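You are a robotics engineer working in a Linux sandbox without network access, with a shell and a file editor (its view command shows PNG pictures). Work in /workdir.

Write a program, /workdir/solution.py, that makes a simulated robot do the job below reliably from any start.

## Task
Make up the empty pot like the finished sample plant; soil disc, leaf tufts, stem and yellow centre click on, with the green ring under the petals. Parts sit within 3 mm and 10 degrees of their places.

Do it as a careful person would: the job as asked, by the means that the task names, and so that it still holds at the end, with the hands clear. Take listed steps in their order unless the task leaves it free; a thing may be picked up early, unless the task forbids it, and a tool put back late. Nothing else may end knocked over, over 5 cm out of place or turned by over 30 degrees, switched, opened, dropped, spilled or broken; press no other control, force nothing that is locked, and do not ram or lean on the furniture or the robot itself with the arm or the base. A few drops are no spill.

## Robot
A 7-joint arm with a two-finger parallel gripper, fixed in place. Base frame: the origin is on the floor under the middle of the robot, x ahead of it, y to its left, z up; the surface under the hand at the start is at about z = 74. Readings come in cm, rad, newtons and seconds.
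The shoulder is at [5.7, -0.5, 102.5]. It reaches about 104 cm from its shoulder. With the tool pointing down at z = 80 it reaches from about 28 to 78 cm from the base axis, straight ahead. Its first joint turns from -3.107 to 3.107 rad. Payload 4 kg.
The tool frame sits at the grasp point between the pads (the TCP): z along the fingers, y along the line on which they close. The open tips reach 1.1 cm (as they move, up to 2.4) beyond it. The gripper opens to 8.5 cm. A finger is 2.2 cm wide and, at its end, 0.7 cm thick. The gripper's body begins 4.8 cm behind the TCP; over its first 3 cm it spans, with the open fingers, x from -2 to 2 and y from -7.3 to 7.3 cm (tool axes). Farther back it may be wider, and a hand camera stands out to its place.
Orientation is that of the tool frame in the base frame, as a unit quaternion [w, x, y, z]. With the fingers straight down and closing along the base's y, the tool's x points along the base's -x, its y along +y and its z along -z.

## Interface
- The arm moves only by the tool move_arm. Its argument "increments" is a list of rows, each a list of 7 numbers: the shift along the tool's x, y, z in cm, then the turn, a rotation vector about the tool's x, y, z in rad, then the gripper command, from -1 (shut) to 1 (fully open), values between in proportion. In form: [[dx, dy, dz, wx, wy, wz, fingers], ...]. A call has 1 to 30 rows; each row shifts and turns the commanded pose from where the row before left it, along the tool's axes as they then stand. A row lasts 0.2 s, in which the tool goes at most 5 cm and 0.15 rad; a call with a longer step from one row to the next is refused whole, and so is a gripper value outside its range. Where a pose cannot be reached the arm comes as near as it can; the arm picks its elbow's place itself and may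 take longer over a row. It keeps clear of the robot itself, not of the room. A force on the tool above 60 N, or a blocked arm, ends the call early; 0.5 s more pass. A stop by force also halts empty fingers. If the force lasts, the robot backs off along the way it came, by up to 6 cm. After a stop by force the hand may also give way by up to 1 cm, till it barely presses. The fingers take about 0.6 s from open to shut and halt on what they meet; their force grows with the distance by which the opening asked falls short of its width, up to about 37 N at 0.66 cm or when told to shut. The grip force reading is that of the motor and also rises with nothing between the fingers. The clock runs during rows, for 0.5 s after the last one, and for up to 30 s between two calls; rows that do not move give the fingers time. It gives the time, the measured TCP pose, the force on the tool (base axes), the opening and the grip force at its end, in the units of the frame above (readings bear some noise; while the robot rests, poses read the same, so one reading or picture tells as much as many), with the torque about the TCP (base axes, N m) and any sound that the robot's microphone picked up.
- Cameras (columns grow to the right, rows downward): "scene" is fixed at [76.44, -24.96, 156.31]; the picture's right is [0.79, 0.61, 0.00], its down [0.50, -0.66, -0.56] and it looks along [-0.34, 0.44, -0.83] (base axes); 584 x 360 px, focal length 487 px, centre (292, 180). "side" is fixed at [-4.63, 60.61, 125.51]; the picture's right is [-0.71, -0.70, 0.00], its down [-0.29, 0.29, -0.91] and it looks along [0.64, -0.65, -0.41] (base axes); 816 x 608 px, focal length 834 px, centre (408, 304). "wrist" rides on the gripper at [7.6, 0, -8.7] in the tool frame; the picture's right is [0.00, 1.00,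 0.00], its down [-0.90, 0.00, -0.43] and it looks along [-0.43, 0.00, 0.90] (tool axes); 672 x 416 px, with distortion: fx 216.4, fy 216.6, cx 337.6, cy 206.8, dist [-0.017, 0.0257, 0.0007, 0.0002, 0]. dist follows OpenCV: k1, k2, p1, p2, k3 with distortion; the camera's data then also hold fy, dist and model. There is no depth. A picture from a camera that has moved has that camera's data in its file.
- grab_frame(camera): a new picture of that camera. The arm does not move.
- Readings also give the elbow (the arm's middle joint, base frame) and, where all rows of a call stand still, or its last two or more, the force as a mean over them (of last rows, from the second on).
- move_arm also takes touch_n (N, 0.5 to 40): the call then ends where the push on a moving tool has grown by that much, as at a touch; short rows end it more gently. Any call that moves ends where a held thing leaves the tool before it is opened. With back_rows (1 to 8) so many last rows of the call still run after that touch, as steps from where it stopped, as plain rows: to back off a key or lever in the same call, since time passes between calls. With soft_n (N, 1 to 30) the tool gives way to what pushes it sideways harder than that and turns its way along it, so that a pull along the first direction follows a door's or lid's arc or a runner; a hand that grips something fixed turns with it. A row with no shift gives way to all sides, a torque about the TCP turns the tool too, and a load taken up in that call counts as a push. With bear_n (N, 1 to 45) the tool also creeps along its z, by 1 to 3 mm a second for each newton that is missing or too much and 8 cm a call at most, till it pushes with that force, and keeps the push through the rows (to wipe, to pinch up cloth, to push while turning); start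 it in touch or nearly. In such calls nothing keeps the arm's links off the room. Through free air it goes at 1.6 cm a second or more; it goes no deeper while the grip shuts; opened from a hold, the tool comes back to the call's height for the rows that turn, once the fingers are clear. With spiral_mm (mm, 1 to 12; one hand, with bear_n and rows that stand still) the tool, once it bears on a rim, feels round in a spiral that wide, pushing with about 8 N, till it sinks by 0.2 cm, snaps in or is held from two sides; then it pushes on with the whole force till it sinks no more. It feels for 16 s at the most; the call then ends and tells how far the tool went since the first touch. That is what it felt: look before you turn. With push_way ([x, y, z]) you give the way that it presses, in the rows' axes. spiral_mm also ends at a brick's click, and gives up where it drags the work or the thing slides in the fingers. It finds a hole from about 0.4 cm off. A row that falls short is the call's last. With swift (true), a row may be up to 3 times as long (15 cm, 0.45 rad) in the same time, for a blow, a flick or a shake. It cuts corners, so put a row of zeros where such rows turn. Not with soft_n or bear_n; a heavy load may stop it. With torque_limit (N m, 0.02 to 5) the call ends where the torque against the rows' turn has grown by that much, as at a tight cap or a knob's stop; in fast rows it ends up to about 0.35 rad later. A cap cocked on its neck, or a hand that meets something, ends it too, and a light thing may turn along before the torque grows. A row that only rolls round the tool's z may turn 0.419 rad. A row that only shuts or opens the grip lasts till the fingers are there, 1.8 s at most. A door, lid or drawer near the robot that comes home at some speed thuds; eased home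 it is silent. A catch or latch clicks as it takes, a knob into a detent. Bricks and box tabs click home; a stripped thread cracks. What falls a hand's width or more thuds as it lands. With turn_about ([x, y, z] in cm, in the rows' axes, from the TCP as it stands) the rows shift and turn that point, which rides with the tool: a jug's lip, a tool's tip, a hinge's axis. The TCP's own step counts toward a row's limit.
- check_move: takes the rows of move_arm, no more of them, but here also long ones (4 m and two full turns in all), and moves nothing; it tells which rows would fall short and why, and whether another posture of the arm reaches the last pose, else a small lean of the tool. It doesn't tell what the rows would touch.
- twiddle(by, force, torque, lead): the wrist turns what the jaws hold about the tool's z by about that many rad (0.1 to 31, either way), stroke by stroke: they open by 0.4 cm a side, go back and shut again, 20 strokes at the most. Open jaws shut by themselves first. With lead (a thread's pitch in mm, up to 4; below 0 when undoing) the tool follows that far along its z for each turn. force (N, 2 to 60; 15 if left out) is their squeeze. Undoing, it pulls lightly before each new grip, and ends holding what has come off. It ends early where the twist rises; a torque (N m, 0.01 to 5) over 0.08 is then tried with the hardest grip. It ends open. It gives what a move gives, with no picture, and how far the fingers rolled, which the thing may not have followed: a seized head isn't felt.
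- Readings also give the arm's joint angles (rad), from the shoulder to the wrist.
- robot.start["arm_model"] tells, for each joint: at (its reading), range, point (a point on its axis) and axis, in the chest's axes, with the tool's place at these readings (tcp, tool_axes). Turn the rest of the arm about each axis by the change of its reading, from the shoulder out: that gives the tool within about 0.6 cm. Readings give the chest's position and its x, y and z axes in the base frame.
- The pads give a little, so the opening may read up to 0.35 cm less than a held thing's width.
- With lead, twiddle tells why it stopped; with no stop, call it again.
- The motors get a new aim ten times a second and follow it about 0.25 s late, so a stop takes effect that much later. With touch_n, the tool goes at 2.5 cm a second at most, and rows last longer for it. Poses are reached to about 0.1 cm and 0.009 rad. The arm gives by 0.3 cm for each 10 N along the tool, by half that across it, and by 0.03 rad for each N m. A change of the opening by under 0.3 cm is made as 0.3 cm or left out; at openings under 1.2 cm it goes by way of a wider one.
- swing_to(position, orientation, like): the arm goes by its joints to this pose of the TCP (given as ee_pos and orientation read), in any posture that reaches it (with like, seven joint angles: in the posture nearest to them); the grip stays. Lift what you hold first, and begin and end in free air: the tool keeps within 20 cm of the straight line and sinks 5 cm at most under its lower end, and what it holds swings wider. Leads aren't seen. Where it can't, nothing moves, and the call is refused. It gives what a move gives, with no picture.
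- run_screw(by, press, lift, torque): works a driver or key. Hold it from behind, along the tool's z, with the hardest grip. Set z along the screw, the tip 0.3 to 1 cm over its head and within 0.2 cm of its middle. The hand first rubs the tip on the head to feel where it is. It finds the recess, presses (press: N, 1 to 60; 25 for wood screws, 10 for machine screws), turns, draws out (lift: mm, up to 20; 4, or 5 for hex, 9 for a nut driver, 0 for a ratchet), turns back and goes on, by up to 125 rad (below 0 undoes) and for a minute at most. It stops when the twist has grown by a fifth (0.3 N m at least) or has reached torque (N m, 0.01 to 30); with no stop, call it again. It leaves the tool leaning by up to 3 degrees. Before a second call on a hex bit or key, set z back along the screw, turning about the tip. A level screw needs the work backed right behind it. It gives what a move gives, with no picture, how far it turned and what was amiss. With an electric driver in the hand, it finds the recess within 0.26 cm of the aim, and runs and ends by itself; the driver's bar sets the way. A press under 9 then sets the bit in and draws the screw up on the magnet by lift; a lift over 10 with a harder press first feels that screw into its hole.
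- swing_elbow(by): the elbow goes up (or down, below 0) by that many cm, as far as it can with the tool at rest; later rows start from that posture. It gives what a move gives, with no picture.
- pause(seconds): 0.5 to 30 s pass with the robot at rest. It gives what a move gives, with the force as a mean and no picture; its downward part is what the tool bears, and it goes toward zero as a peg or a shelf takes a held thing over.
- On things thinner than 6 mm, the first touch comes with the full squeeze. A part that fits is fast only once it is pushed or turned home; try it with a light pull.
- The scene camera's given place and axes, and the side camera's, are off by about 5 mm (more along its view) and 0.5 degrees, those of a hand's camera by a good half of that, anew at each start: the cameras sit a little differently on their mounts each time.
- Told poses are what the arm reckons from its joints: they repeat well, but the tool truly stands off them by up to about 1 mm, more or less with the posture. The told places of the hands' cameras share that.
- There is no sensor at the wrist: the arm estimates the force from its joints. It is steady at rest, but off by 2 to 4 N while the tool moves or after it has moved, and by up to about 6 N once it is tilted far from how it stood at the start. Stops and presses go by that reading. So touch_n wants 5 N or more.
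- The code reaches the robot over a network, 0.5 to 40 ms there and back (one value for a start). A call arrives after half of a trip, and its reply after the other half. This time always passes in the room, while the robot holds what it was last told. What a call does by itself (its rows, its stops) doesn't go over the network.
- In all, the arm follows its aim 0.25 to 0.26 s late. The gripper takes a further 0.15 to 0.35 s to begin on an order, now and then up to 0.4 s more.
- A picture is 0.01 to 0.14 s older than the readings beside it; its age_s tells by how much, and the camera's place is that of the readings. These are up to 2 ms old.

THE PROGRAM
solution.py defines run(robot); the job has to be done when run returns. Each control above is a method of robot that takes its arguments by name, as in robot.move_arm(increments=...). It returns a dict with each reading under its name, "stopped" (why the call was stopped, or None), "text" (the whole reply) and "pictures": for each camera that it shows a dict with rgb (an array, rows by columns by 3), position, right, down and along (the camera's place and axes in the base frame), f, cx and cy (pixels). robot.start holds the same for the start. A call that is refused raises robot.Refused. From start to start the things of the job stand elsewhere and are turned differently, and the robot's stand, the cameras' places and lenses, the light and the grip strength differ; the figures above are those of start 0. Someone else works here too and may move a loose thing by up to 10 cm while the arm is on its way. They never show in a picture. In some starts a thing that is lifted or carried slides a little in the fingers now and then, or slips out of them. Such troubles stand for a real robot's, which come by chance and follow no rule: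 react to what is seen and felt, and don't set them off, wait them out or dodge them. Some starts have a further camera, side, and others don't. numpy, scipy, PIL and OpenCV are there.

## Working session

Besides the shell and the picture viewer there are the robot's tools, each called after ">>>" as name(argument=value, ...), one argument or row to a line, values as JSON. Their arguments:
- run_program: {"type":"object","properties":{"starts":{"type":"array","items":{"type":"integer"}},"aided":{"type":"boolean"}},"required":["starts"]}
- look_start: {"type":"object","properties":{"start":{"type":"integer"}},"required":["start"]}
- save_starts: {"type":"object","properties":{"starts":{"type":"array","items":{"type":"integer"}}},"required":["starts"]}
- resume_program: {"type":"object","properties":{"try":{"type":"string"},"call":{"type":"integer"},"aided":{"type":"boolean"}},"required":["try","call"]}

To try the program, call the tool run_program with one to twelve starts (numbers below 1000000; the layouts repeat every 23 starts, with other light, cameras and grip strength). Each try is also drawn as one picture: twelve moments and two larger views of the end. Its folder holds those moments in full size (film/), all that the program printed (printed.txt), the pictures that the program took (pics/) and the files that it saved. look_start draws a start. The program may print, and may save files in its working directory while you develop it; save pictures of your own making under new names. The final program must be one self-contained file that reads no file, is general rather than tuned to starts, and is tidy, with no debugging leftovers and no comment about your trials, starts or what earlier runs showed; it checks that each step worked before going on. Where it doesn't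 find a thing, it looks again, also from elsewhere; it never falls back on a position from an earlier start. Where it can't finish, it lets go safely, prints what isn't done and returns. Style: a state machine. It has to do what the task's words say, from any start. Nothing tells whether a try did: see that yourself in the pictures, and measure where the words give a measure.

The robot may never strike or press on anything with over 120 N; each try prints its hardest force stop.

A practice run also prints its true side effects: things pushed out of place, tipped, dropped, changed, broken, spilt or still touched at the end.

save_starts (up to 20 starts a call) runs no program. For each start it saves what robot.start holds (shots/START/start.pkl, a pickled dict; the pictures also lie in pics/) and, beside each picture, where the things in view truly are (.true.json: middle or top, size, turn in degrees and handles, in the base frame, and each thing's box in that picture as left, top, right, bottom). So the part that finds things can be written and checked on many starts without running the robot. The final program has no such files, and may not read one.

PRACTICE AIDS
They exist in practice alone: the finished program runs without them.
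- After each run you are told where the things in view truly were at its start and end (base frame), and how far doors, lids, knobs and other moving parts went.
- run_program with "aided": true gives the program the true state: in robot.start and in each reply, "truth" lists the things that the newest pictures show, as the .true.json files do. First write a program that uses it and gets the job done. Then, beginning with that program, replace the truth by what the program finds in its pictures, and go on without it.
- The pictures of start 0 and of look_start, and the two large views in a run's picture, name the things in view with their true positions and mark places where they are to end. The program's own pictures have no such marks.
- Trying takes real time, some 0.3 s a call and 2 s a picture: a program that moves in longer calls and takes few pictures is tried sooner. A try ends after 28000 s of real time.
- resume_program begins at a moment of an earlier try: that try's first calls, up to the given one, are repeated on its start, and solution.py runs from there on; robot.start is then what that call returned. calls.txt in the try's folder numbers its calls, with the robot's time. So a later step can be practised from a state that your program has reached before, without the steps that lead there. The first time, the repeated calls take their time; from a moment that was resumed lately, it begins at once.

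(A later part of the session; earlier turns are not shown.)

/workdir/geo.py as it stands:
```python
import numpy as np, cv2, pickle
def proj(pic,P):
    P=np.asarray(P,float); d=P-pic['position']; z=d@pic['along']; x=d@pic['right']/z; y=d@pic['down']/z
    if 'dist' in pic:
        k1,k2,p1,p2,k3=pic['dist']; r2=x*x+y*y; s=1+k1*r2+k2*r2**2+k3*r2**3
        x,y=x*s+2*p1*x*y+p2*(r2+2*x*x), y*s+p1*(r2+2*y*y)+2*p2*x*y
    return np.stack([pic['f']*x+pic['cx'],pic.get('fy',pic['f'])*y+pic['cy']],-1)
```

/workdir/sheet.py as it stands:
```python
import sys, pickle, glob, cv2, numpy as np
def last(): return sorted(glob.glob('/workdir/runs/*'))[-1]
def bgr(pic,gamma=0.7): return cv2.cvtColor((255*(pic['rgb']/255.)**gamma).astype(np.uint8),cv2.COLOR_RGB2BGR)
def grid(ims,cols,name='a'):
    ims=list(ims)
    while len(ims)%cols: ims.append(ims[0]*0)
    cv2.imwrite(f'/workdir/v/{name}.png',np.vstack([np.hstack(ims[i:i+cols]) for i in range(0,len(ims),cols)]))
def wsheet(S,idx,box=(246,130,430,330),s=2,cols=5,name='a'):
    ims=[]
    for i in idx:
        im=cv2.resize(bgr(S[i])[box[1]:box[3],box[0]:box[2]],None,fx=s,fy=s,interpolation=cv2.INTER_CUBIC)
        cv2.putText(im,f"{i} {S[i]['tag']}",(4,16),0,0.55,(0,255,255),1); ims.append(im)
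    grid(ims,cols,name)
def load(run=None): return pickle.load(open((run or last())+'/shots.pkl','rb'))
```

>>> run_program(
  starts=[0,2,5,6,7,8,17,19,20,21],
  aided=true,
)

```text
start 0: the program ran to its end; ended at 78 s after 69 calls; force stops 0; side effects: none; picture: runs/009_start0/film.png
truly, at the start (base frame, cm): empty flower pot middle [59.4, 4.0, 78.6], turned -90.0 degrees; sepal ring middle [46.4, 7.3, 74.9], turned 94.0 degrees; petal ring middle [46.0, -2.3, 74.8], turned 163.0 degrees; soil disc middle [43.2, 16.5, 75.7], turned -165.0 degrees; leaf tuft middle [73.0, 24.6, 78.7], turned 49.0 degrees; leaf tuft middle [69.6, 14.1, 78.7], turned -178.0 degrees; leaf tuft middle [62.6, 31.1, 78.7], turned -103.0 degrees; leaf tuft middle [58.0, 23.2, 78.7], turned -137.0 degrees; flower stem middle [62.9, -6.5, 81.2], turned -90.0 degrees; flower centre middle [59.6, -3.9, 75.8], turned 41.0 degrees; plant kit board middle [63.9, 4.0, 74.8], turned -90.0 degrees
truly, at the end (base frame, cm): empty flower pot middle [59.4, 4.0, 78.6], turned -90.0 degrees; sepal ring middle [46.4, 7.3, 74.9], turned 94.0 degrees; petal ring middle [46.0, -2.3, 74.8], turned 163.0 degrees; soil disc middle [43.2, 16.5, 75.7], turned -165.0 degrees; leaf tuft middle [73.0, 24.6, 78.7], turned 49.0 degrees; leaf tuft middle [69.6, 14.1, 78.7], turned -178.0 degrees; leaf tuft middle [62.6, 31.1, 78.7], turned -103.0 degrees; leaf tuft middle [58.0, 23.2, 78.7], turned -137.0 degrees; flower stem middle [62.9, -6.5, 81.2], turned -90.0 degrees; flower centre middle [59.6, -3.9, 75.8], turned 41.0 degrees; plant kit board middle [63.9, 4.0, 74.8], turned -90.0 degrees; tennis ball middle [56.4, -27.0, 78.6], turned 90.0 degrees; blue odds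 dish middle [56.4, -27.0, 76.0], turned -90.0 degrees; sample pot plant middle [87.4, -29.0, 85.1], turned -90.0 degrees
 [ 44.83  34.   100.88] F [0.3, 0.1, -1.4] gap 8.53 0.1 t 11.1 | 
[1.119, 0.346, 0.267, 1.669, 0.323, 0.883, -1.056]
 [ 66.84  34.07 100.8 ] F [0.5, 0.2, 0.3] gap 8.53 0.0 t 12.8 | 
[0.703, 0.714, 0.188, 1.035, 0.124, 1.031, -0.623]
 [ 66.77   9.07 100.99] F [0.6, 1.5, -1.1] gap 8.53 0.1 t 14.8 | 
[0.248, 0.464, 0.105, 1.468, 0.021, 0.773, -0.173]
 [ 66.85 -16.01 101.12] F [0.3, 0.6, -1.0] gap 8.53 0.1 t 16.7 | 
[-0.326, 0.511, -0.002, 1.384, -0.18, 0.838, 0.417]
 [ 44.71 -15.86 100.85] F [-0.7, -0.2, -0.8] gap 8.53 0.0 t 18.6 | 
[-0.583, 0.063, -0.03, 2.028, -0.346, 0.696, 0.778]
 [ 44.95   9.08 100.86] F [0.6, 0.8, 0.2] gap 8.53 0.0 t 20.7 | 
[-0.129, 0.019, -0.473, 2.077, 0.264, 0.651, -0.52]

start 2: the program ran to its end; ended at 69 s after 69 calls; force stops 0; side effects: none; picture: runs/009_start2/film.png
truly, at the start (base frame, cm): empty flower pot middle [9.0, -54.4, 78.6], turned 180.0 degrees; sepal ring middle [-12.5, -43.2, 75.4], turned 24.0 degrees; petal ring middle [5.1, -32.3, 74.8], turned 44.0 degrees; soil disc middle [35.5, -41.2, 76.4], turned 141.0 degrees; leaf tuft middle [22.2, -57.8, 78.7], turned -105.0 degrees; leaf tuft middle [18.2, -68.3, 78.7], turned -98.0 degrees; leaf tuft middle [40.9, -56.9, 78.7], turned 148.0 degrees; leaf tuft middle [17.9, -38.8, 77.8], turned -40.0 degrees; flower stem middle [-1.5, -57.9, 81.2], turned 180.0 degrees; flower centre middle [18.0, -61.1, 75.8], turned -93.0 degrees; plant kit board middle [9.0, -58.9, 74.8], turned 180.0 degrees; tennis ball middle [-22.0, -51.4, 78.6], turned 0.0 degrees; blue odds dish middle [-22.0, -51.4, 76.0], turned 180.0 degrees
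truly, at the end (base frame, cm): empty flower pot middle [9.0, -54.4, 78.6], turned 180.0 degrees; sepal ring middle [-12.5, -43.2, 75.4], turned 24.0 degrees; petal ring middle [5.1, -32.3, 74.8], turned 44.0 degrees; soil disc middle [35.5, -41.2, 76.4], turned 141.0 degrees; leaf tuft middle [22.2, -57.8, 78.7], turned -105.0 degrees; leaf tuft middle [18.2, -68.3, 78.7], turned -98.0 degrees; leaf tuft middle [40.9, -56.9, 78.7], turned 148.0 degrees; leaf tuft middle [17.9, -38.8, 77.8], turned -40.0 degrees; flower stem middle [-1.5, -57.9, 81.2], turned 180.0 degrees; flower centre middle [18.0, -61.1, 75.8], turned -93.0 degrees; plant kit board middle [9.0, -58.9, 74.8], turned 180.0 degrees; tennis ball middle [-22.0, -51.4, 78.6], turned 0.0 degrees; blue odds dish middle [-22.0, -51.4, 76.0], turned 180.0 degrees
 [ 39.07 -44.85 100.92] F [0.7, -0.3, -0.4] gap 8.53 0.0 t 3.3 | 
[-0.6, 0.414, 0.244, 1.557, 0.26, 0.878, -0.901]
 [ 38.97 -66.81 100.93] F [1.1, 0.0, 0.8] gap 8.53 0.0 t 5.2 | 
[-0.955, 0.846, 0.192, 0.775, 0.077, 1.143, -0.529]
 [ 13.95 -66.81 100.94] F [0.9, -0.2, 0.0] gap 8.53 0.1 t 7.3 | 
[-1.37, 0.599, 0.099, 1.244, 0.003, 0.859, -0.138]
 [-11.   -66.86 100.79] F [0.8, 0.9, 1.1] gap 8.53 0.2 t 9.3 | 
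[-1.894, 0.658, -0.03, 1.136, -0.136, 0.932, 0.36]
 [-10.97 -44.88 100.87] F [1.7, 0.1, 0.6] gap 8.53 0.0 t 11.2 | 
[-2.136, 0.199, -0.079, 1.869, -0.302, 0.702, 0.695]
 [ 13.98 -44.87 100.8 ] F [-0.4, -0.1, 2.0] gap 8.53 0.1 t 13.9 | 
[-1.538, 0.134, -0.237, 1.953, 0.239, 0.642, -0.426]

start 5: the program ran to its end; ended at 70 s after 69 calls; force stops 0; side effects: none; picture: runs/009_start5/film.png
truly, at the start (base frame, cm): empty flower pot middle [57.1, 14.8, 78.6], turned -7.0 degrees; sepal ring middle [49.3, -5.3, 75.4], turned -31.0 degrees; petal ring middle [46.1, 9.4, 74.9], turned 150.0 degrees; soil disc middle [41.5, 20.3, 75.7], turned -173.0 degrees; leaf tuft middle [70.5, -1.7, 78.7], turned 9.0 degrees; leaf tuft middle [64.3, 27.9, 78.7], turned 33.0 degrees; leaf tuft middle [63.2, 41.5, 78.7], turned 31.0 degrees; leaf tuft middle [54.4, 31.0, 78.7], turned 14.0 degrees; flower stem middle [62.4, 3.7, 81.2], turned -90.0 degrees; flower centre middle [65.5, -6.0, 75.8], turned -114.0 degrees
truly, at the end (base frame, cm): empty flower pot middle [57.1, 14.8, 78.6], turned -7.0 degrees; sepal ring middle [49.3, -5.3, 75.4], turned -31.0 degrees; petal ring middle [46.1, 9.4, 74.9], turned 150.0 degrees; soil disc middle [41.5, 20.3, 75.7], turned -173.0 degrees; leaf tuft middle [70.5, -1.7, 78.7], turned 9.0 degrees; leaf tuft middle [64.3, 27.9, 78.7], turned 33.0 degrees; leaf tuft middle [63.2, 41.5, 78.7], turned 31.0 degrees; leaf tuft middle [54.4, 31.0, 78.7], turned 14.0 degrees; flower stem middle [62.4, 3.7, 81.2], turned -90.0 degrees; flower centre middle [65.5, -6.0, 75.8], turned -114.0 degrees; tennis ball middle [55.8, -16.8, 78.6], turned 90.0 degrees; blue odds dish middle [55.8, -16.8, 76.0],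 turned -90.0 degrees; plant kit board middle [63.4, 14.2, 74.8], turned -90.0 degrees; sample pot plant middle [87.4, -19.0, 85.1], turned -90.0 degrees
 [ 44.86  44.23 100.86] F [0.3, 0.5, 0.1] gap 8.5 0.2 t 10.0 | 
[1.121, 0.529, 0.131, 1.365, 0.353, 1.037, -1.161]
 [ 66.82  44.18 101.01] F [-1.0, -0.8, 0.3] gap 8.5 0.0 t 11.8 | 
[0.768, 0.922, 0.086, 0.611, 0.223, 1.283, -0.752]
 [ 66.7   19.22 100.93] F [-1.5, 0.5, -0.8] gap 8.5 0.0 t 13.8 | 
[0.407, 0.529, 0.042, 1.363, 0.182, 0.841, -0.468]
 [ 66.76  -5.95 100.95] F [-1.3, -0.2, -0.1] gap 8.5 0.0 t 16.0 | 
[-0.162, 0.459, -0.063, 1.482, -0.017, 0.763, 0.115]
 [ 44.77  -5.67 101.02] F [0.5, 0.6, -0.3] gap 8.5 0.2 t 17.8 | 
[-0.309, -0.024, -0.086, 2.112, -0.161, 0.628, 0.333]
 [ 44.86  19.12 100.9 ] F [-0.3, -0.3, 0.6] gap 8.5 0.3 t 19.9 | 
[0.187, 0.138, -0.499, 1.958, 0.483, 0.766, -0.972]

start 6: the program ran to its end; ended at 75 s after 69 calls; force stops 0; side effects: none; picture: runs/009_start6/film.png
truly, at the start (base frame, cm): empty flower pot middle [50.1, 1.6, 78.3], turned -118.0 degrees; sepal ring middle [45.7, -8.7, 74.5], turned 9.0 degrees; petal ring middle [45.6, -17.6, 74.8], turned -90.0 degrees; soil disc middle [48.9, 19.5, 76.2], turned 123.0 degrees; leaf tuft middle [78.0, -8.3, 78.7], turned 129.0 degrees; leaf tuft middle [76.8, -1.4, 78.7], turned -70.0 degrees; leaf tuft middle [74.5, 21.8, 78.7], turned -117.0 degrees; leaf tuft middle [62.4, 12.7, 78.7], turned -170.0 degrees; flower stem middle [67.9, -11.5, 81.2], turned -90.0 degrees; flower centre middle [65.6, 0.7, 75.8], turned 125.0 degrees; plant kit board middle [68.9, -1.0, 74.8], turned -90.0 degrees; tennis ball middle [61.4, -32.0, 78.6], turned 90.0 degrees; blue odds dish middle [61.4, -32.0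, 76.0], turned -90.0 degrees
truly, at the end (base frame, cm): empty flower pot middle [50.1, 1.6, 78.3], turned -118.0 degrees; sepal ring middle [45.7, -8.7, 74.5], turned 9.0 degrees; petal ring middle [45.6, -17.6, 74.8], turned -90.0 degrees; soil disc middle [48.9, 19.5, 76.2], turned 123.0 degrees; leaf tuft middle [78.0, -8.3, 78.7], turned 129.0 degrees; leaf tuft middle [76.8, -1.4, 78.7], turned -70.0 degrees; leaf tuft middle [74.5, 21.8, 78.7], turned -117.0 degrees; leaf tuft middle [62.4, 12.7, 78.7], turned -170.0 degrees; flower stem middle [67.9, -11.5, 81.2], turned -90.0 degrees; flower centre middle [65.6, 0.7, 75.8], turned 125.0 degrees; plant kit board middle [68.9, -1.0, 74.8], turned -90.0 degrees; tennis ball middle [61.4, -32.0, 78.6], turned 90.0 degrees; blue odds dish middle [61.4, -32.0, 76.0], turned -90.0 degrees
 [ 44.81  29.03 100.92] F [-0.4, -1.8, 0.1] gap 8.51 0.0 t 5.9 | 
[1.044, 0.255, 0.25, 1.794, 0.349, 0.817, -1.018]
 [ 66.9   28.96 100.74] F [-0.6, -0.6, -0.6] gap 8.51 0.1 t 7.6 | 
[0.653, 0.648, 0.211, 1.162, 0.099, 0.96, -0.55]
 [ 66.89   4.13 100.86] F [-0.3, -2.5, 0.3] gap 8.51 0.0 t 10.4 | 
[0.154, 0.456, 0.11, 1.487, -0.035, 0.761, -0.04]
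 [ 66.77 -21.03 101.01] F [-1.2, -0.1, 0.8] gap 8.51 0.1 t 12.4 | 
[-0.417, 0.55, 0.003, 1.323, -0.232, 0.874, 0.532]
 [ 44.83 -21.   100.88] F [-0.4, -1.2, 1.6] gap 8.51 0.1 t 14.8 | 
[-0.719, 0.136, -0.035, 1.944, -0.398, 0.75, 0.934]
 [ 44.84   4.01 100.97] F [-0.5, -1.1, 0.4] gap 8.51 0.0 t 17.0 | 
[-0.279, -0.023, -0.419, 2.11, 0.093, 0.618, -0.206]

start 7: the program ran to its end; ended at 69 s after 69 calls; force stops 0; side effects: none; picture: runs/009_start7/film.png
truly, at the start (base frame, cm): empty flower pot middle [63.9, 3.3, 78.6], turned 6.0 degrees; sepal ring middle [55.7, -18.4, 74.9], turned -91.0 degrees; petal ring middle [58.3, -6.9, 75.7], turned -5.0 degrees; soil disc middle [59.0, 35.2, 76.6], turned -140.0 degrees; leaf tuft middle [77.5, -11.7, 78.7], turned -87.0 degrees; leaf tuft middle [75.1, 1.1, 78.7], turned -61.0 degrees; leaf tuft middle [76.2, 34.3, 78.7], turned -151.0 degrees; leaf tuft middle [69.0, 26.3, 78.7], turned -7.0 degrees; flower stem middle [72.3, -7.1, 81.2], turned -91.0 degrees; flower centre middle [76.9, -3.9, 75.8], turned 92.0 degrees; tennis ball middle [65.4, -27.5, 78.6], turned 89.0 degrees; plant kit board middle [73.5, 3.3, 74.8], turned -91.0 degrees; blue odds dish middle [65.4, -27.5, 76.0], turned -91.0 degrees
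truly, at the end (base frame, cm): empty flower pot middle [63.9, 3.3, 78.6], turned 6.0 degrees; sepal ring middle [55.7, -18.4, 74.9], turned -91.0 degrees; petal ring middle [62.4, -13.2, 75.7], turned 8.0 degrees; soil disc middle [59.0, 35.2, 76.6], turned -140.0 degrees; leaf tuft middle [77.5, -11.7, 78.7], turned -87.0 degrees; leaf tuft middle [75.1, 1.1, 78.7], turned -61.0 degrees; leaf tuft middle [76.2, 34.3, 78.7], turned -151.0 degrees; leaf tuft middle [69.0, 26.3, 78.7], turned -7.0 degrees; flower stem middle [72.3, -7.1, 81.2], turned -91.0 degrees; flower centre middle [76.9, -3.9, 75.8], turned 92.0 degrees; plant kit board middle [73.5, 3.3, 74.8], turned -91.0 degrees; tennis ball middle [65.4, -27.5, 78.6], turned 89.0 degrees; blue odds dish middle [65.4, -27.5, 76.0], turned -91.0 degrees; sample pot plant middle [97.4, -24.0, 85.1], turned -90.0 degrees
 [ 45.43  33.89 100.86] F [0.9, -1.5, -2.6] gap 8.53 0.0 t 5.6 | 
[1.117, 0.353, 0.284, 1.658, 0.307, 0.88, -1.047]
 [ 67.41  33.55 100.9 ] F [2.3, -1.7, 1.0] gap 8.53 0.1 t 7.3 | 
[0.702, 0.728, 0.208, 1.007, 0.115, 1.054, -0.627]
 [ 67.02   8.54 100.93] F [2.3, -3.2, -0.7] gap 8.53 0.1 t 10.1 | 
[0.264, 0.471, 0.131, 1.459, 0.024, 0.778, -0.19]
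 [ 66.51 -16.55 100.91] F [0.8, -1.7, -1.3] gap 8.53 0.1 t 12.2 | 
[-0.33, 0.504, 0.009, 1.403, -0.19, 0.82, 0.421]
 [ 44.68 -16.17 100.86] F [2.3, -0.9, -1.1] gap 8.53 0.0 t 14.7 | 
[-0.579, 0.066, -0.017, 2.025, -0.351, 0.696, 0.777]
 [ 44.91   8.9  100.87] F [1.0, -0.6, -0.2] gap 8.53 0.1 t 17.0 | 
[-0.134, 0.016, -0.475, 2.08, 0.264, 0.648, -0.534]

start 8: the program ran to its end; ended at 74 s after 69 calls; force stops 0; side effects: none; picture: runs/009_start8/film.png
truly, at the start (base frame, cm): empty flower pot middle [64.0, 5.1, 78.6], turned -90.0 degrees; sepal ring middle [62.6, -6.8, 75.4], turned -69.0 degrees; petal ring middle [50.3, -13.3, 74.8], turned 65.0 degrees; soil disc middle [51.4, 4.8, 76.5], turned -155.0 degrees; leaf tuft middle [74.0, 10.4, 78.7], turned -82.0 degrees; leaf tuft middle [65.1, 21.6, 78.7], turned 82.0 degrees; leaf tuft middle [67.4, 30.6, 78.7], turned -49.0 degrees; leaf tuft middle [53.9, 28.1, 78.7], turned -49.0 degrees; flower stem middle [67.4, -5.4, 81.2], turned -90.0 degrees; flower centre middle [71.9, -15.9, 75.8], turned -146.0 degrees; tennis ball middle [60.8, -25.8, 78.6], turned 90.0 degrees; plant kit board middle [68.5, 5.1, 74.8], turned -90.0 degrees; blue odds dish middle [60.8, -25.8, 76.0], turned -90.0 degrees
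truly, at the end (base frame, cm): empty flower pot middle [64.0, 5.1, 78.6], turned -90.0 degrees; sepal ring middle [62.6, -6.8, 75.4], turned -69.0 degrees; petal ring middle [50.3, -13.3, 74.8], turned 65.0 degrees; soil disc middle [51.4, 4.8, 76.5], turned -155.0 degrees; leaf tuft middle [74.0, 10.4, 78.7], turned -82.0 degrees; leaf tuft middle [65.1, 21.6, 78.7], turned 82.0 degrees; leaf tuft middle [67.4, 30.6, 78.7], turned -49.0 degrees; leaf tuft middle [53.9, 28.1, 78.7], turned -49.0 degrees; flower stem middle [67.4, -5.4, 81.2], turned -90.0 degrees; flower centre middle [71.9, -15.9, 75.8], turned -146.0 degrees; tennis ball middle [60.8, -25.8, 78.6], turned 90.0 degrees; blue odds dish middle [60.8, -25.8, 76.0], turned -90.0 degrees; sample pot plant middle [92.4, -29.0, 85.1], turned -90.0 degrees; plant kit board middle [68.5, 5.1, 74.8], turned -90.0 degrees
 [ 44.83  35.14 100.88] F [-2.0, -2.2, -1.4] gap 8.53 0.1 t 10.8 | 
[1.159, 0.363, 0.305, 1.646, 0.302, 0.883, -1.051]
 [ 66.82  35.14 100.82] F [-2.0, 1.5, -2.0] gap 8.53 0.1 t 12.5 | 
[0.731, 0.737, 0.222, 0.993, 0.106, 1.061, -0.627]
 [ 66.9   10.12 100.82] F [-1.4, -0.5, -1.2] gap 8.53 0.0 t 15.2 | 
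[0.293, 0.475, 0.138, 1.457, 0.016, 0.778, -0.192]
 [ 66.87 -14.91 100.85] F [-1.0, -0.4, -1.4] gap 8.53 0.1 t 17.3 | 
[-0.297, 0.504, 0.017, 1.405, -0.194, 0.822, 0.414]
 [ 44.8  -14.82 100.88] F [-1.5, -0.9, -3.6] gap 8.53 0.2 t 19.2 | 
[-0.539, 0.056, -0.007, 2.035, -0.347, 0.695, 0.761]
 [ 44.83   9.88 100.76] F [-2.6, 0.0, -4.4] gap 8.53 0.0 t 21.9 | 
[-0.091, 0.021, -0.464, 2.079, 0.288, 0.646, -0.565]

start 17: the program ran to its end; ended at 70 s after 69 calls; force stops 0; side effects: none; picture: runs/009_start17/film.png
truly, at the start (base frame, cm): empty flower pot middle [59.0, 0.9, 78.6], turned 92.0 degrees; sepal ring middle [45.1, -10.4, 74.5], turned 26.0 degrees; petal ring middle [54.0, -16.9, 75.7], turned 149.0 degrees; soil disc middle [46.5, 6.4, 76.4], turned -80.0 degrees; leaf tuft middle [73.7, -0.4, 78.7], turned -10.0 degrees; leaf tuft middle [63.8, 12.5, 78.7], turned 56.0 degrees; leaf tuft middle [67.2, 22.3, 78.7], turned 44.0 degrees; leaf tuft middle [53.0, 27.0, 78.7], turned 85.0 degrees; flower stem middle [62.9, -16.5, 81.2], turned -90.0 degrees; flower centre middle [72.5, 4.9, 75.8], turned -48.0 degrees; white odds dish middle [58.4, 44.0, 75.1], turned -90.0 degrees
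truly, at the end (base frame, cm): empty flower pot middle [59.0, 0.9, 78.6], turned 92.0 degrees; sepal ring middle [45.1, -10.4, 74.5], turned 26.0 degrees; petal ring middle [54.0, -16.9, 75.7], turned 149.0 degrees; soil disc middle [46.5, 6.4, 76.4], turned -80.0 degrees; leaf tuft middle [73.7, -0.4, 78.7], turned -10.0 degrees; leaf tuft middle [63.8, 12.5, 78.7], turned 56.0 degrees; leaf tuft middle [67.2, 22.3, 78.7], turned 44.0 degrees; leaf tuft middle [53.0, 27.0, 78.7], turned 85.0 degrees; flower stem middle [62.9, -16.5, 81.2], turned -90.0 degrees; flower centre middle [72.5, 4.9, 75.8], turned -48.0 degrees; plant kit board middle [63.9, -6.0, 74.8], turned -90.0 degrees
 [ 44.8   24.   100.88] F [0.2, -0.5, 1.7] gap 8.53 0.1 t 10.1 | 
[1.033, 0.176, 0.332, 1.904, 0.337, 0.756, -0.923]
 [ 66.88  23.92 100.7 ] F [0.0, -0.9, 0.2] gap 8.53 0.1 t 11.8 | 
[0.581, 0.59, 0.211, 1.265, 0.079, 0.904, -0.463]
 [ 66.71  -0.91 100.91] F [-0.4, -0.1, 1.1] gap 8.53 0.0 t 13.8 | 
[0.038, 0.449, 0.096, 1.497, -0.091, 0.759, 0.093]
 [ 66.88 -26.02 100.93] F [-0.2, -0.4, 0.3] gap 8.53 0.2 t 15.8 | 
[-0.503, 0.607, 0.003, 1.223, -0.264, 0.939, 0.621]
 [ 44.75 -25.88 100.85] F [-0.4, -0.7, 2.0] gap 8.53 0.1 t 17.7 | 
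[-0.841, 0.206, -0.052, 1.859, -0.424, 0.798, 1.047]
 [ 44.87  -1.05 100.83] F [0.2, -1.3, 1.1] gap 8.53 0.1 t 19.8 | 
[-0.396, -0.026, -0.342, 2.117, -0.051, 0.613, 0.086]

start 19: the program ran to its end; ended at 75 s after 69 calls; force stops 0; side effects: none; picture: runs/009_start19/film.png
truly, at the start (base frame, cm): empty flower pot middle [50.3, 20.5, 78.3], turned 11.0 degrees; sepal ring middle [47.2, 31.0, 74.5], turned -25.0 degrees; petal ring middle [57.6, 2.3, 75.7], turned -90.0 degrees; soil disc middle [45.5, 4.7, 75.7], turned 26.0 degrees; leaf tuft middle [76.4, 0.0, 78.7], turned 90.0 degrees; leaf tuft middle [65.9, 23.5, 78.7], turned 104.0 degrees; leaf tuft middle [68.1, 38.4, 78.7], turned -161.0 degrees; leaf tuft middle [41.1, 30.5, 77.8], turned 48.0 degrees; flower stem middle [67.9, 2.6, 81.2], turned -90.0 degrees; flower centre middle [67.3, 14.2, 75.8], turned -151.0 degrees; tennis ball middle [61.5, -17.9, 78.6], turned 90.0 degrees; blue odds dish middle [61.5, -17.9, 76.0], turned -90.0 degrees
truly, at the end (base frame, cm): empty flower pot middle [50.3, 20.5, 78.3], turned 11.0 degrees; sepal ring middle [47.2, 31.0, 74.5], turned -25.0 degrees; petal ring middle [57.6, 2.3, 75.7], turned -90.0 degrees; soil disc middle [45.5, 4.7, 75.7], turned 26.0 degrees; leaf tuft middle [76.4, 0.0, 78.7], turned 90.0 degrees; leaf tuft middle [65.9, 23.5, 78.7], turned 104.0 degrees; leaf tuft middle [68.1, 38.4, 78.7], turned -161.0 degrees; leaf tuft middle [41.1, 30.5, 77.8], turned 48.0 degrees; flower stem middle [67.9, 2.6, 81.2], turned -90.0 degrees; flower centre middle [67.3, 14.2, 75.8], turned -151.0 degrees; plant kit board middle [68.9, 13.1, 74.8], turned -90.0 degrees; tennis ball middle [61.5, -17.9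, 78.6], turned 90.0 degrees; blue odds dish middle [61.5, -17.9, 76.0], turned -90.0 degrees; sample pot plant middle [92.4, -19.0, 85.1], turned -90.0 degrees
 [ 44.81  43.11 100.94] F [0.5, -1.0, -2.3] gap 8.53 0.1 t 5.6 | 
[1.251, 0.518, 0.36, 1.403, 0.215, 1.002, -1.056]
 [ 66.82  43.16 100.91] F [0.9, -2.3, -0.6] gap 8.53 0.1 t 7.4 | 
[0.813, 0.897, 0.269, 0.677, 0.059, 1.239, -0.684]
 [ 66.76  18.16 101.03] F [-0.5, -0.8, -1.1] gap 8.53 0.1 t 9.4 | 
[0.494, 0.524, 0.218, 1.377, 0.04, 0.829, -0.351]
 [ 66.82  -6.94 100.93] F [2.0, 0.0, -1.8] gap 8.53 0.1 t 11.4 | 
[-0.087, 0.459, 0.091, 1.48, -0.155, 0.771, 0.248]
 [ 44.81  -6.89 100.93] F [1.4, 0.1, 0.4] gap 8.53 0.1 t 13.2 | 
[-0.175, -0.024, 0.087, 2.121, -0.183, 0.618, 0.387]
 [ 44.83  18.03 100.86] F [1.8, -0.7, -0.2] gap 8.53 0.1 t 15.9 | 
[0.274, 0.112, -0.363, 1.979, 0.435, 0.742, -0.901]

start 20: the program ran to its end; ended at 77 s after 69 calls; force stops 0; side effects: none; picture: runs/009_start20/film.png
truly, at the start (base frame, cm): empty flower pot middle [45.4, 1.8, 77.7], turned -158.0 degrees; sepal ring middle [61.9, 5.9, 75.4], turned 27.0 degrees; petal ring middle [47.0, -10.0, 74.8], turned -60.0 degrees; soil disc middle [50.3, 17.5, 76.3], turned -154.0 degrees; leaf tuft middle [75.8, 0.5, 78.7], turned 110.0 degrees; leaf tuft middle [77.2, 10.3, 78.7], turned 165.0 degrees; leaf tuft middle [71.6, 39.0, 78.7], turned 125.0 degrees; leaf tuft middle [62.7, 33.0, 78.7], turned 113.0 degrees; flower stem middle [68.4, -1.7, 81.2], turned -89.0 degrees; flower centre middle [67.2, -12.1, 75.8], turned -143.0 degrees; plant kit board middle [69.3, 8.8, 74.8], turned -89.0 degrees; tennis ball middle [62.0, -22.2, 78.6], turned 91.0 degrees
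truly, at the end (base frame, cm): empty flower pot middle [45.4, 1.8, 77.7], turned -158.0 degrees; sepal ring middle [61.9, 5.9, 75.4], turned 27.0 degrees; petal ring middle [47.0, -10.0, 74.8], turned -60.0 degrees; soil disc middle [50.3, 17.5, 76.3], turned -154.0 degrees; leaf tuft middle [75.8, 0.5, 78.7], turned 110.0 degrees; leaf tuft middle [77.2, 10.3, 78.7], turned 165.0 degrees; leaf tuft middle [71.6, 39.0, 78.7], turned 125.0 degrees; leaf tuft middle [62.7, 33.0, 78.7], turned 113.0 degrees; flower stem middle [68.4, -1.7, 81.2], turned -89.0 degrees; flower centre middle [67.2, -12.1, 75.8], turned -143.0 degrees; tennis ball middle [62.0, -22.2, 78.6], turned 91.0 degrees; blue odds dish middle [62.0, -22.2, 76.0], turned -89.0 degrees; plant kit board middle [69.3, 8.8, 74.8], turned -89.0 degrees
 [ 44.14  38.4  100.9 ] F [1.0, -0.1, 1.4] gap 8.53 0.1 t 11.0 | 
[1.196, 0.41, 0.298, 1.571, 0.291, 0.923, -1.063]
 [ 66.12  38.74 101.  ] F [0.3, -0.1, 1.9] gap 8.53 0.0 t 13.5 | 
[0.773, 0.775, 0.216, 0.916, 0.112, 1.101, -0.658]
 [ 66.57  13.82 100.77] F [-1.0, 1.1, 1.1] gap 8.53 0.0 t 16.3 | 
[0.374, 0.49, 0.15, 1.435, 0.047, 0.796, -0.267]
 [ 67.02 -11.29 100.87] F [0.0, 1.4, 1.2] gap 8.53 0.0 t 18.4 | 
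[-0.213, 0.487, 0.042, 1.433, -0.18, 0.805, 0.36]
 [ 45.   -11.52 100.85] F [0.1, 1.0, 1.3] gap 8.53 0.0 t 20.2 | 
[-0.412, 0.024, 0.026, 2.072, -0.316, 0.667, 0.665]
 [ 44.7   13.17 100.9 ] F [0.1, 0.4, 1.6] gap 8.53 0.0 t 23.0 | 
[0.042, 0.051, -0.438, 2.042, 0.333, 0.688, -0.679]

start 21: the program ran to its end; ended at 71 s after 69 calls; force stops 0; side effects: none; picture: runs/009_start21/film.png
truly, at the start (base frame, cm): empty flower pot middle [45.6, 3.1, 78.5], turned -29.0 degrees; sepal ring middle [58.4, 16.0, 75.4], turned -56.0 degrees; petal ring middle [46.9, -8.1, 75.7], turned 74.0 degrees; soil disc middle [35.7, 17.2, 75.7], turned -98.0 degrees; leaf tuft middle [61.7, 3.7, 78.7], turned 24.0 degrees; leaf tuft middle [69.3, 19.1, 78.7], turned -111.0 degrees; leaf tuft middle [66.9, 32.2, 78.7], turned 65.0 degrees; leaf tuft middle [48.8, 34.8, 78.7], turned 160.0 degrees; flower stem middle [61.5, -7.6, 81.2], turned -92.0 degrees; flower centre middle [60.9, -4.2, 75.8], turned -77.0 degrees; tennis ball middle [54.4, -27.9, 78.6], turned 88.0 degrees; blue odds dish middle [54.4, -27.9, 76.0], turned -92.0 degrees; plant kit board middle [62.8, 2.8, 74.8], turned -92.0 degrees
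truly, at the end (base frame, cm): empty flower pot middle [45.6, 3.1, 78.5], turned -29.0 degrees; sepal ring middle [58.4, 16.0, 75.4], turned -56.0 degrees; petal ring middle [46.9, -8.1, 75.7], turned 74.0 degrees; soil disc middle [35.7, 17.2, 75.7], turned -98.0 degrees; leaf tuft middle [61.7, 3.7, 78.7], turned 24.0 degrees; leaf tuft middle [69.3, 19.1, 78.7], turned -111.0 degrees; leaf tuft middle [66.9, 32.2, 78.7], turned 65.0 degrees; leaf tuft middle [48.8, 34.8, 78.7], turned 160.0 degrees; flower stem middle [61.5, -7.6, 81.2], turned -92.0 degrees; flower centre middle [60.9, -4.2, 75.8], turned -77.0 degrees; plant kit board middle [62.8, 2.8, 74.8], turned -92.0 degrees; tennis ball middle [54.4, -27.9, 78.6], turned 88.0 degrees; blue odds dish middle [54.4, -27.9, 76.0], turned -92.0 degrees; sample pot plant middle [87.4, -29.0, 85.1], turned -90.0 degrees
 [ 46.02  33.48 100.89] F [-0.7, -1.8, 1.0] gap 8.51 0.0 t 5.5 | 
[1.103, 0.358, 0.278, 1.651, 0.318, 0.885, -1.061]
 [ 68.04  32.67 100.83] F [1.0, -0.9, -1.1] gap 8.51 0.0 t 7.2 | 
[0.679, 0.733, 0.199, 0.997, 0.117, 1.061, -0.632]
 [ 67.23   7.71 100.87] F [0.9, -0.2, 0.4] gap 8.51 0.0 t 9.4 | 
[0.246, 0.473, 0.124, 1.463, 0.031, 0.773, -0.199]
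 [ 66.27 -17.28 100.81] F [0.1, -0.4, 0.2] gap 8.51 0.1 t 11.3 | 
[-0.33, 0.508, 0.028, 1.401, -0.206, 0.827, 0.429]
 [ 44.2  -16.43 100.82] F [1.1, -1.3, 0.0] gap 8.51 0.1 t 13.0 | 
[-0.569, 0.056, 0.007, 2.04, -0.358, 0.688, 0.778]
 [ 45.3    8.57 101.01] F [0.3, -2.1, 0.3] gap 8.51 0.1 t 15.0 | 
[-0.117, 0.021, -0.449, 2.07, 0.267, 0.654, -0.543]
```

```bash
cd /workdir
python3 - <<'E'
from sheet import *
ims=[]
for s in (0,2,7,8,19,21):
    S=load(f'runs/009_start{s}')
    ims.append(bgr(S[3 if s in (7,19) else 2],1.0))
grid(ims,3)
E
```

```text
(no output)
```

View /workdir/v/a.png

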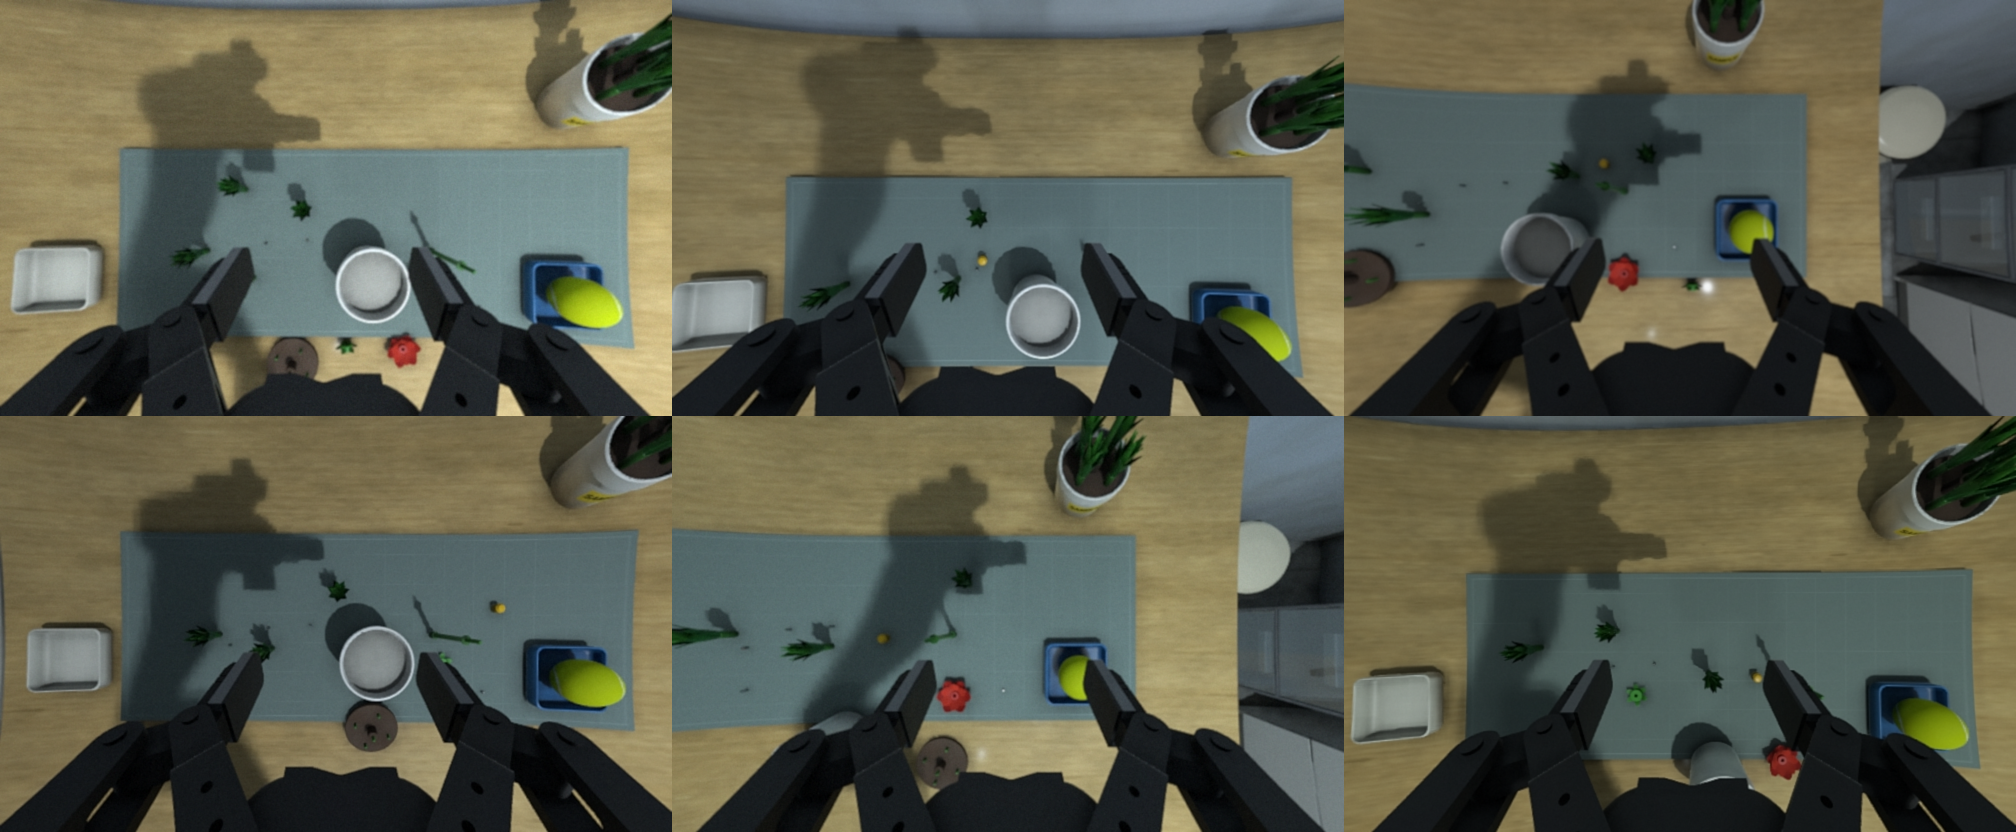

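```bash
cd /workdir; python3 - <<'E'
from sheet import *
from geo import *
ims=[]
for s in (0,7,17,20):
    S=load(f'runs/009_start{s}')
    p=S[0]; print(s,p['f'],p['fy'],p['cx'],p['cy'],p['dist'],np.round(p['R'].T@(p['position']-p['p']),2),np.round(p['R'].T@p['along'],4),np.round(p['R'].T@p['right'],4),p['gap'])
    im=np.median([bgr(q,0.6) for q in S],0).astype(np.uint8); k=4; x0,y0=180,225
    im=cv2.resize(im[y0:y0+130,x0:x0+310],None,fx=k*0.75,fy=k*0.75,interpolation=cv2.INTER_CUBIC); k=3
    for sg in (-1,1):
        P=np.array([[1.1,4.96,0.4],[1.1,4.96,1.1],[1.1,4.265,1.1],[-1.1,4.265,1.1],[-1.1,4.265,-2.65]])*[1,sg,1]
        uv=(proj(p,p['p']+P@p['R'].T)+0.5-[x0,y0])*k-0.5
        cv2.polylines(im,[np.round(uv*16).astype(np.int32)],False,(0,0,255),1,cv2.LINE_AA,4)
    ims.append(im)
grid(ims,2)
E
```

```text
0 216.4 216.6 337.6 206.8 [-0.017   0.0257  0.0007  0.0002  0.    ] [ 7.54 -0.09 -8.57] [-0.4297 -0.0017  0.903 ] [4.e-04 1.e+00 2.e-03] 8.53
7 216.4 216.6 337.6 206.8 [-0.017   0.0257  0.0007  0.0002  0.    ] [ 7.54  0.09 -8.6 ] [-4.293e-01  4.000e-04  9.032e-01] [ 4.e-04  1.e+00 -3.e-04] 8.53
17 216.4 216.6 337.6 206.8 [-0.017   0.0257  0.0007  0.0002  0.    ] [ 7.64  0.12 -8.51] [-4.314e-01 -1.000e-04  9.021e-01] [-0.e+00  1.e+00  1.e-04] 8.53
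20 216.4 216.6 337.6 206.8 [-0.017   0.0257  0.0007  0.0002  0.    ] [ 7.5  -0.09 -8.62] [-0.4295  0.0017  0.9031] [ 7.0e-04  1.0e+00 -1.6e-03] 8.53
```

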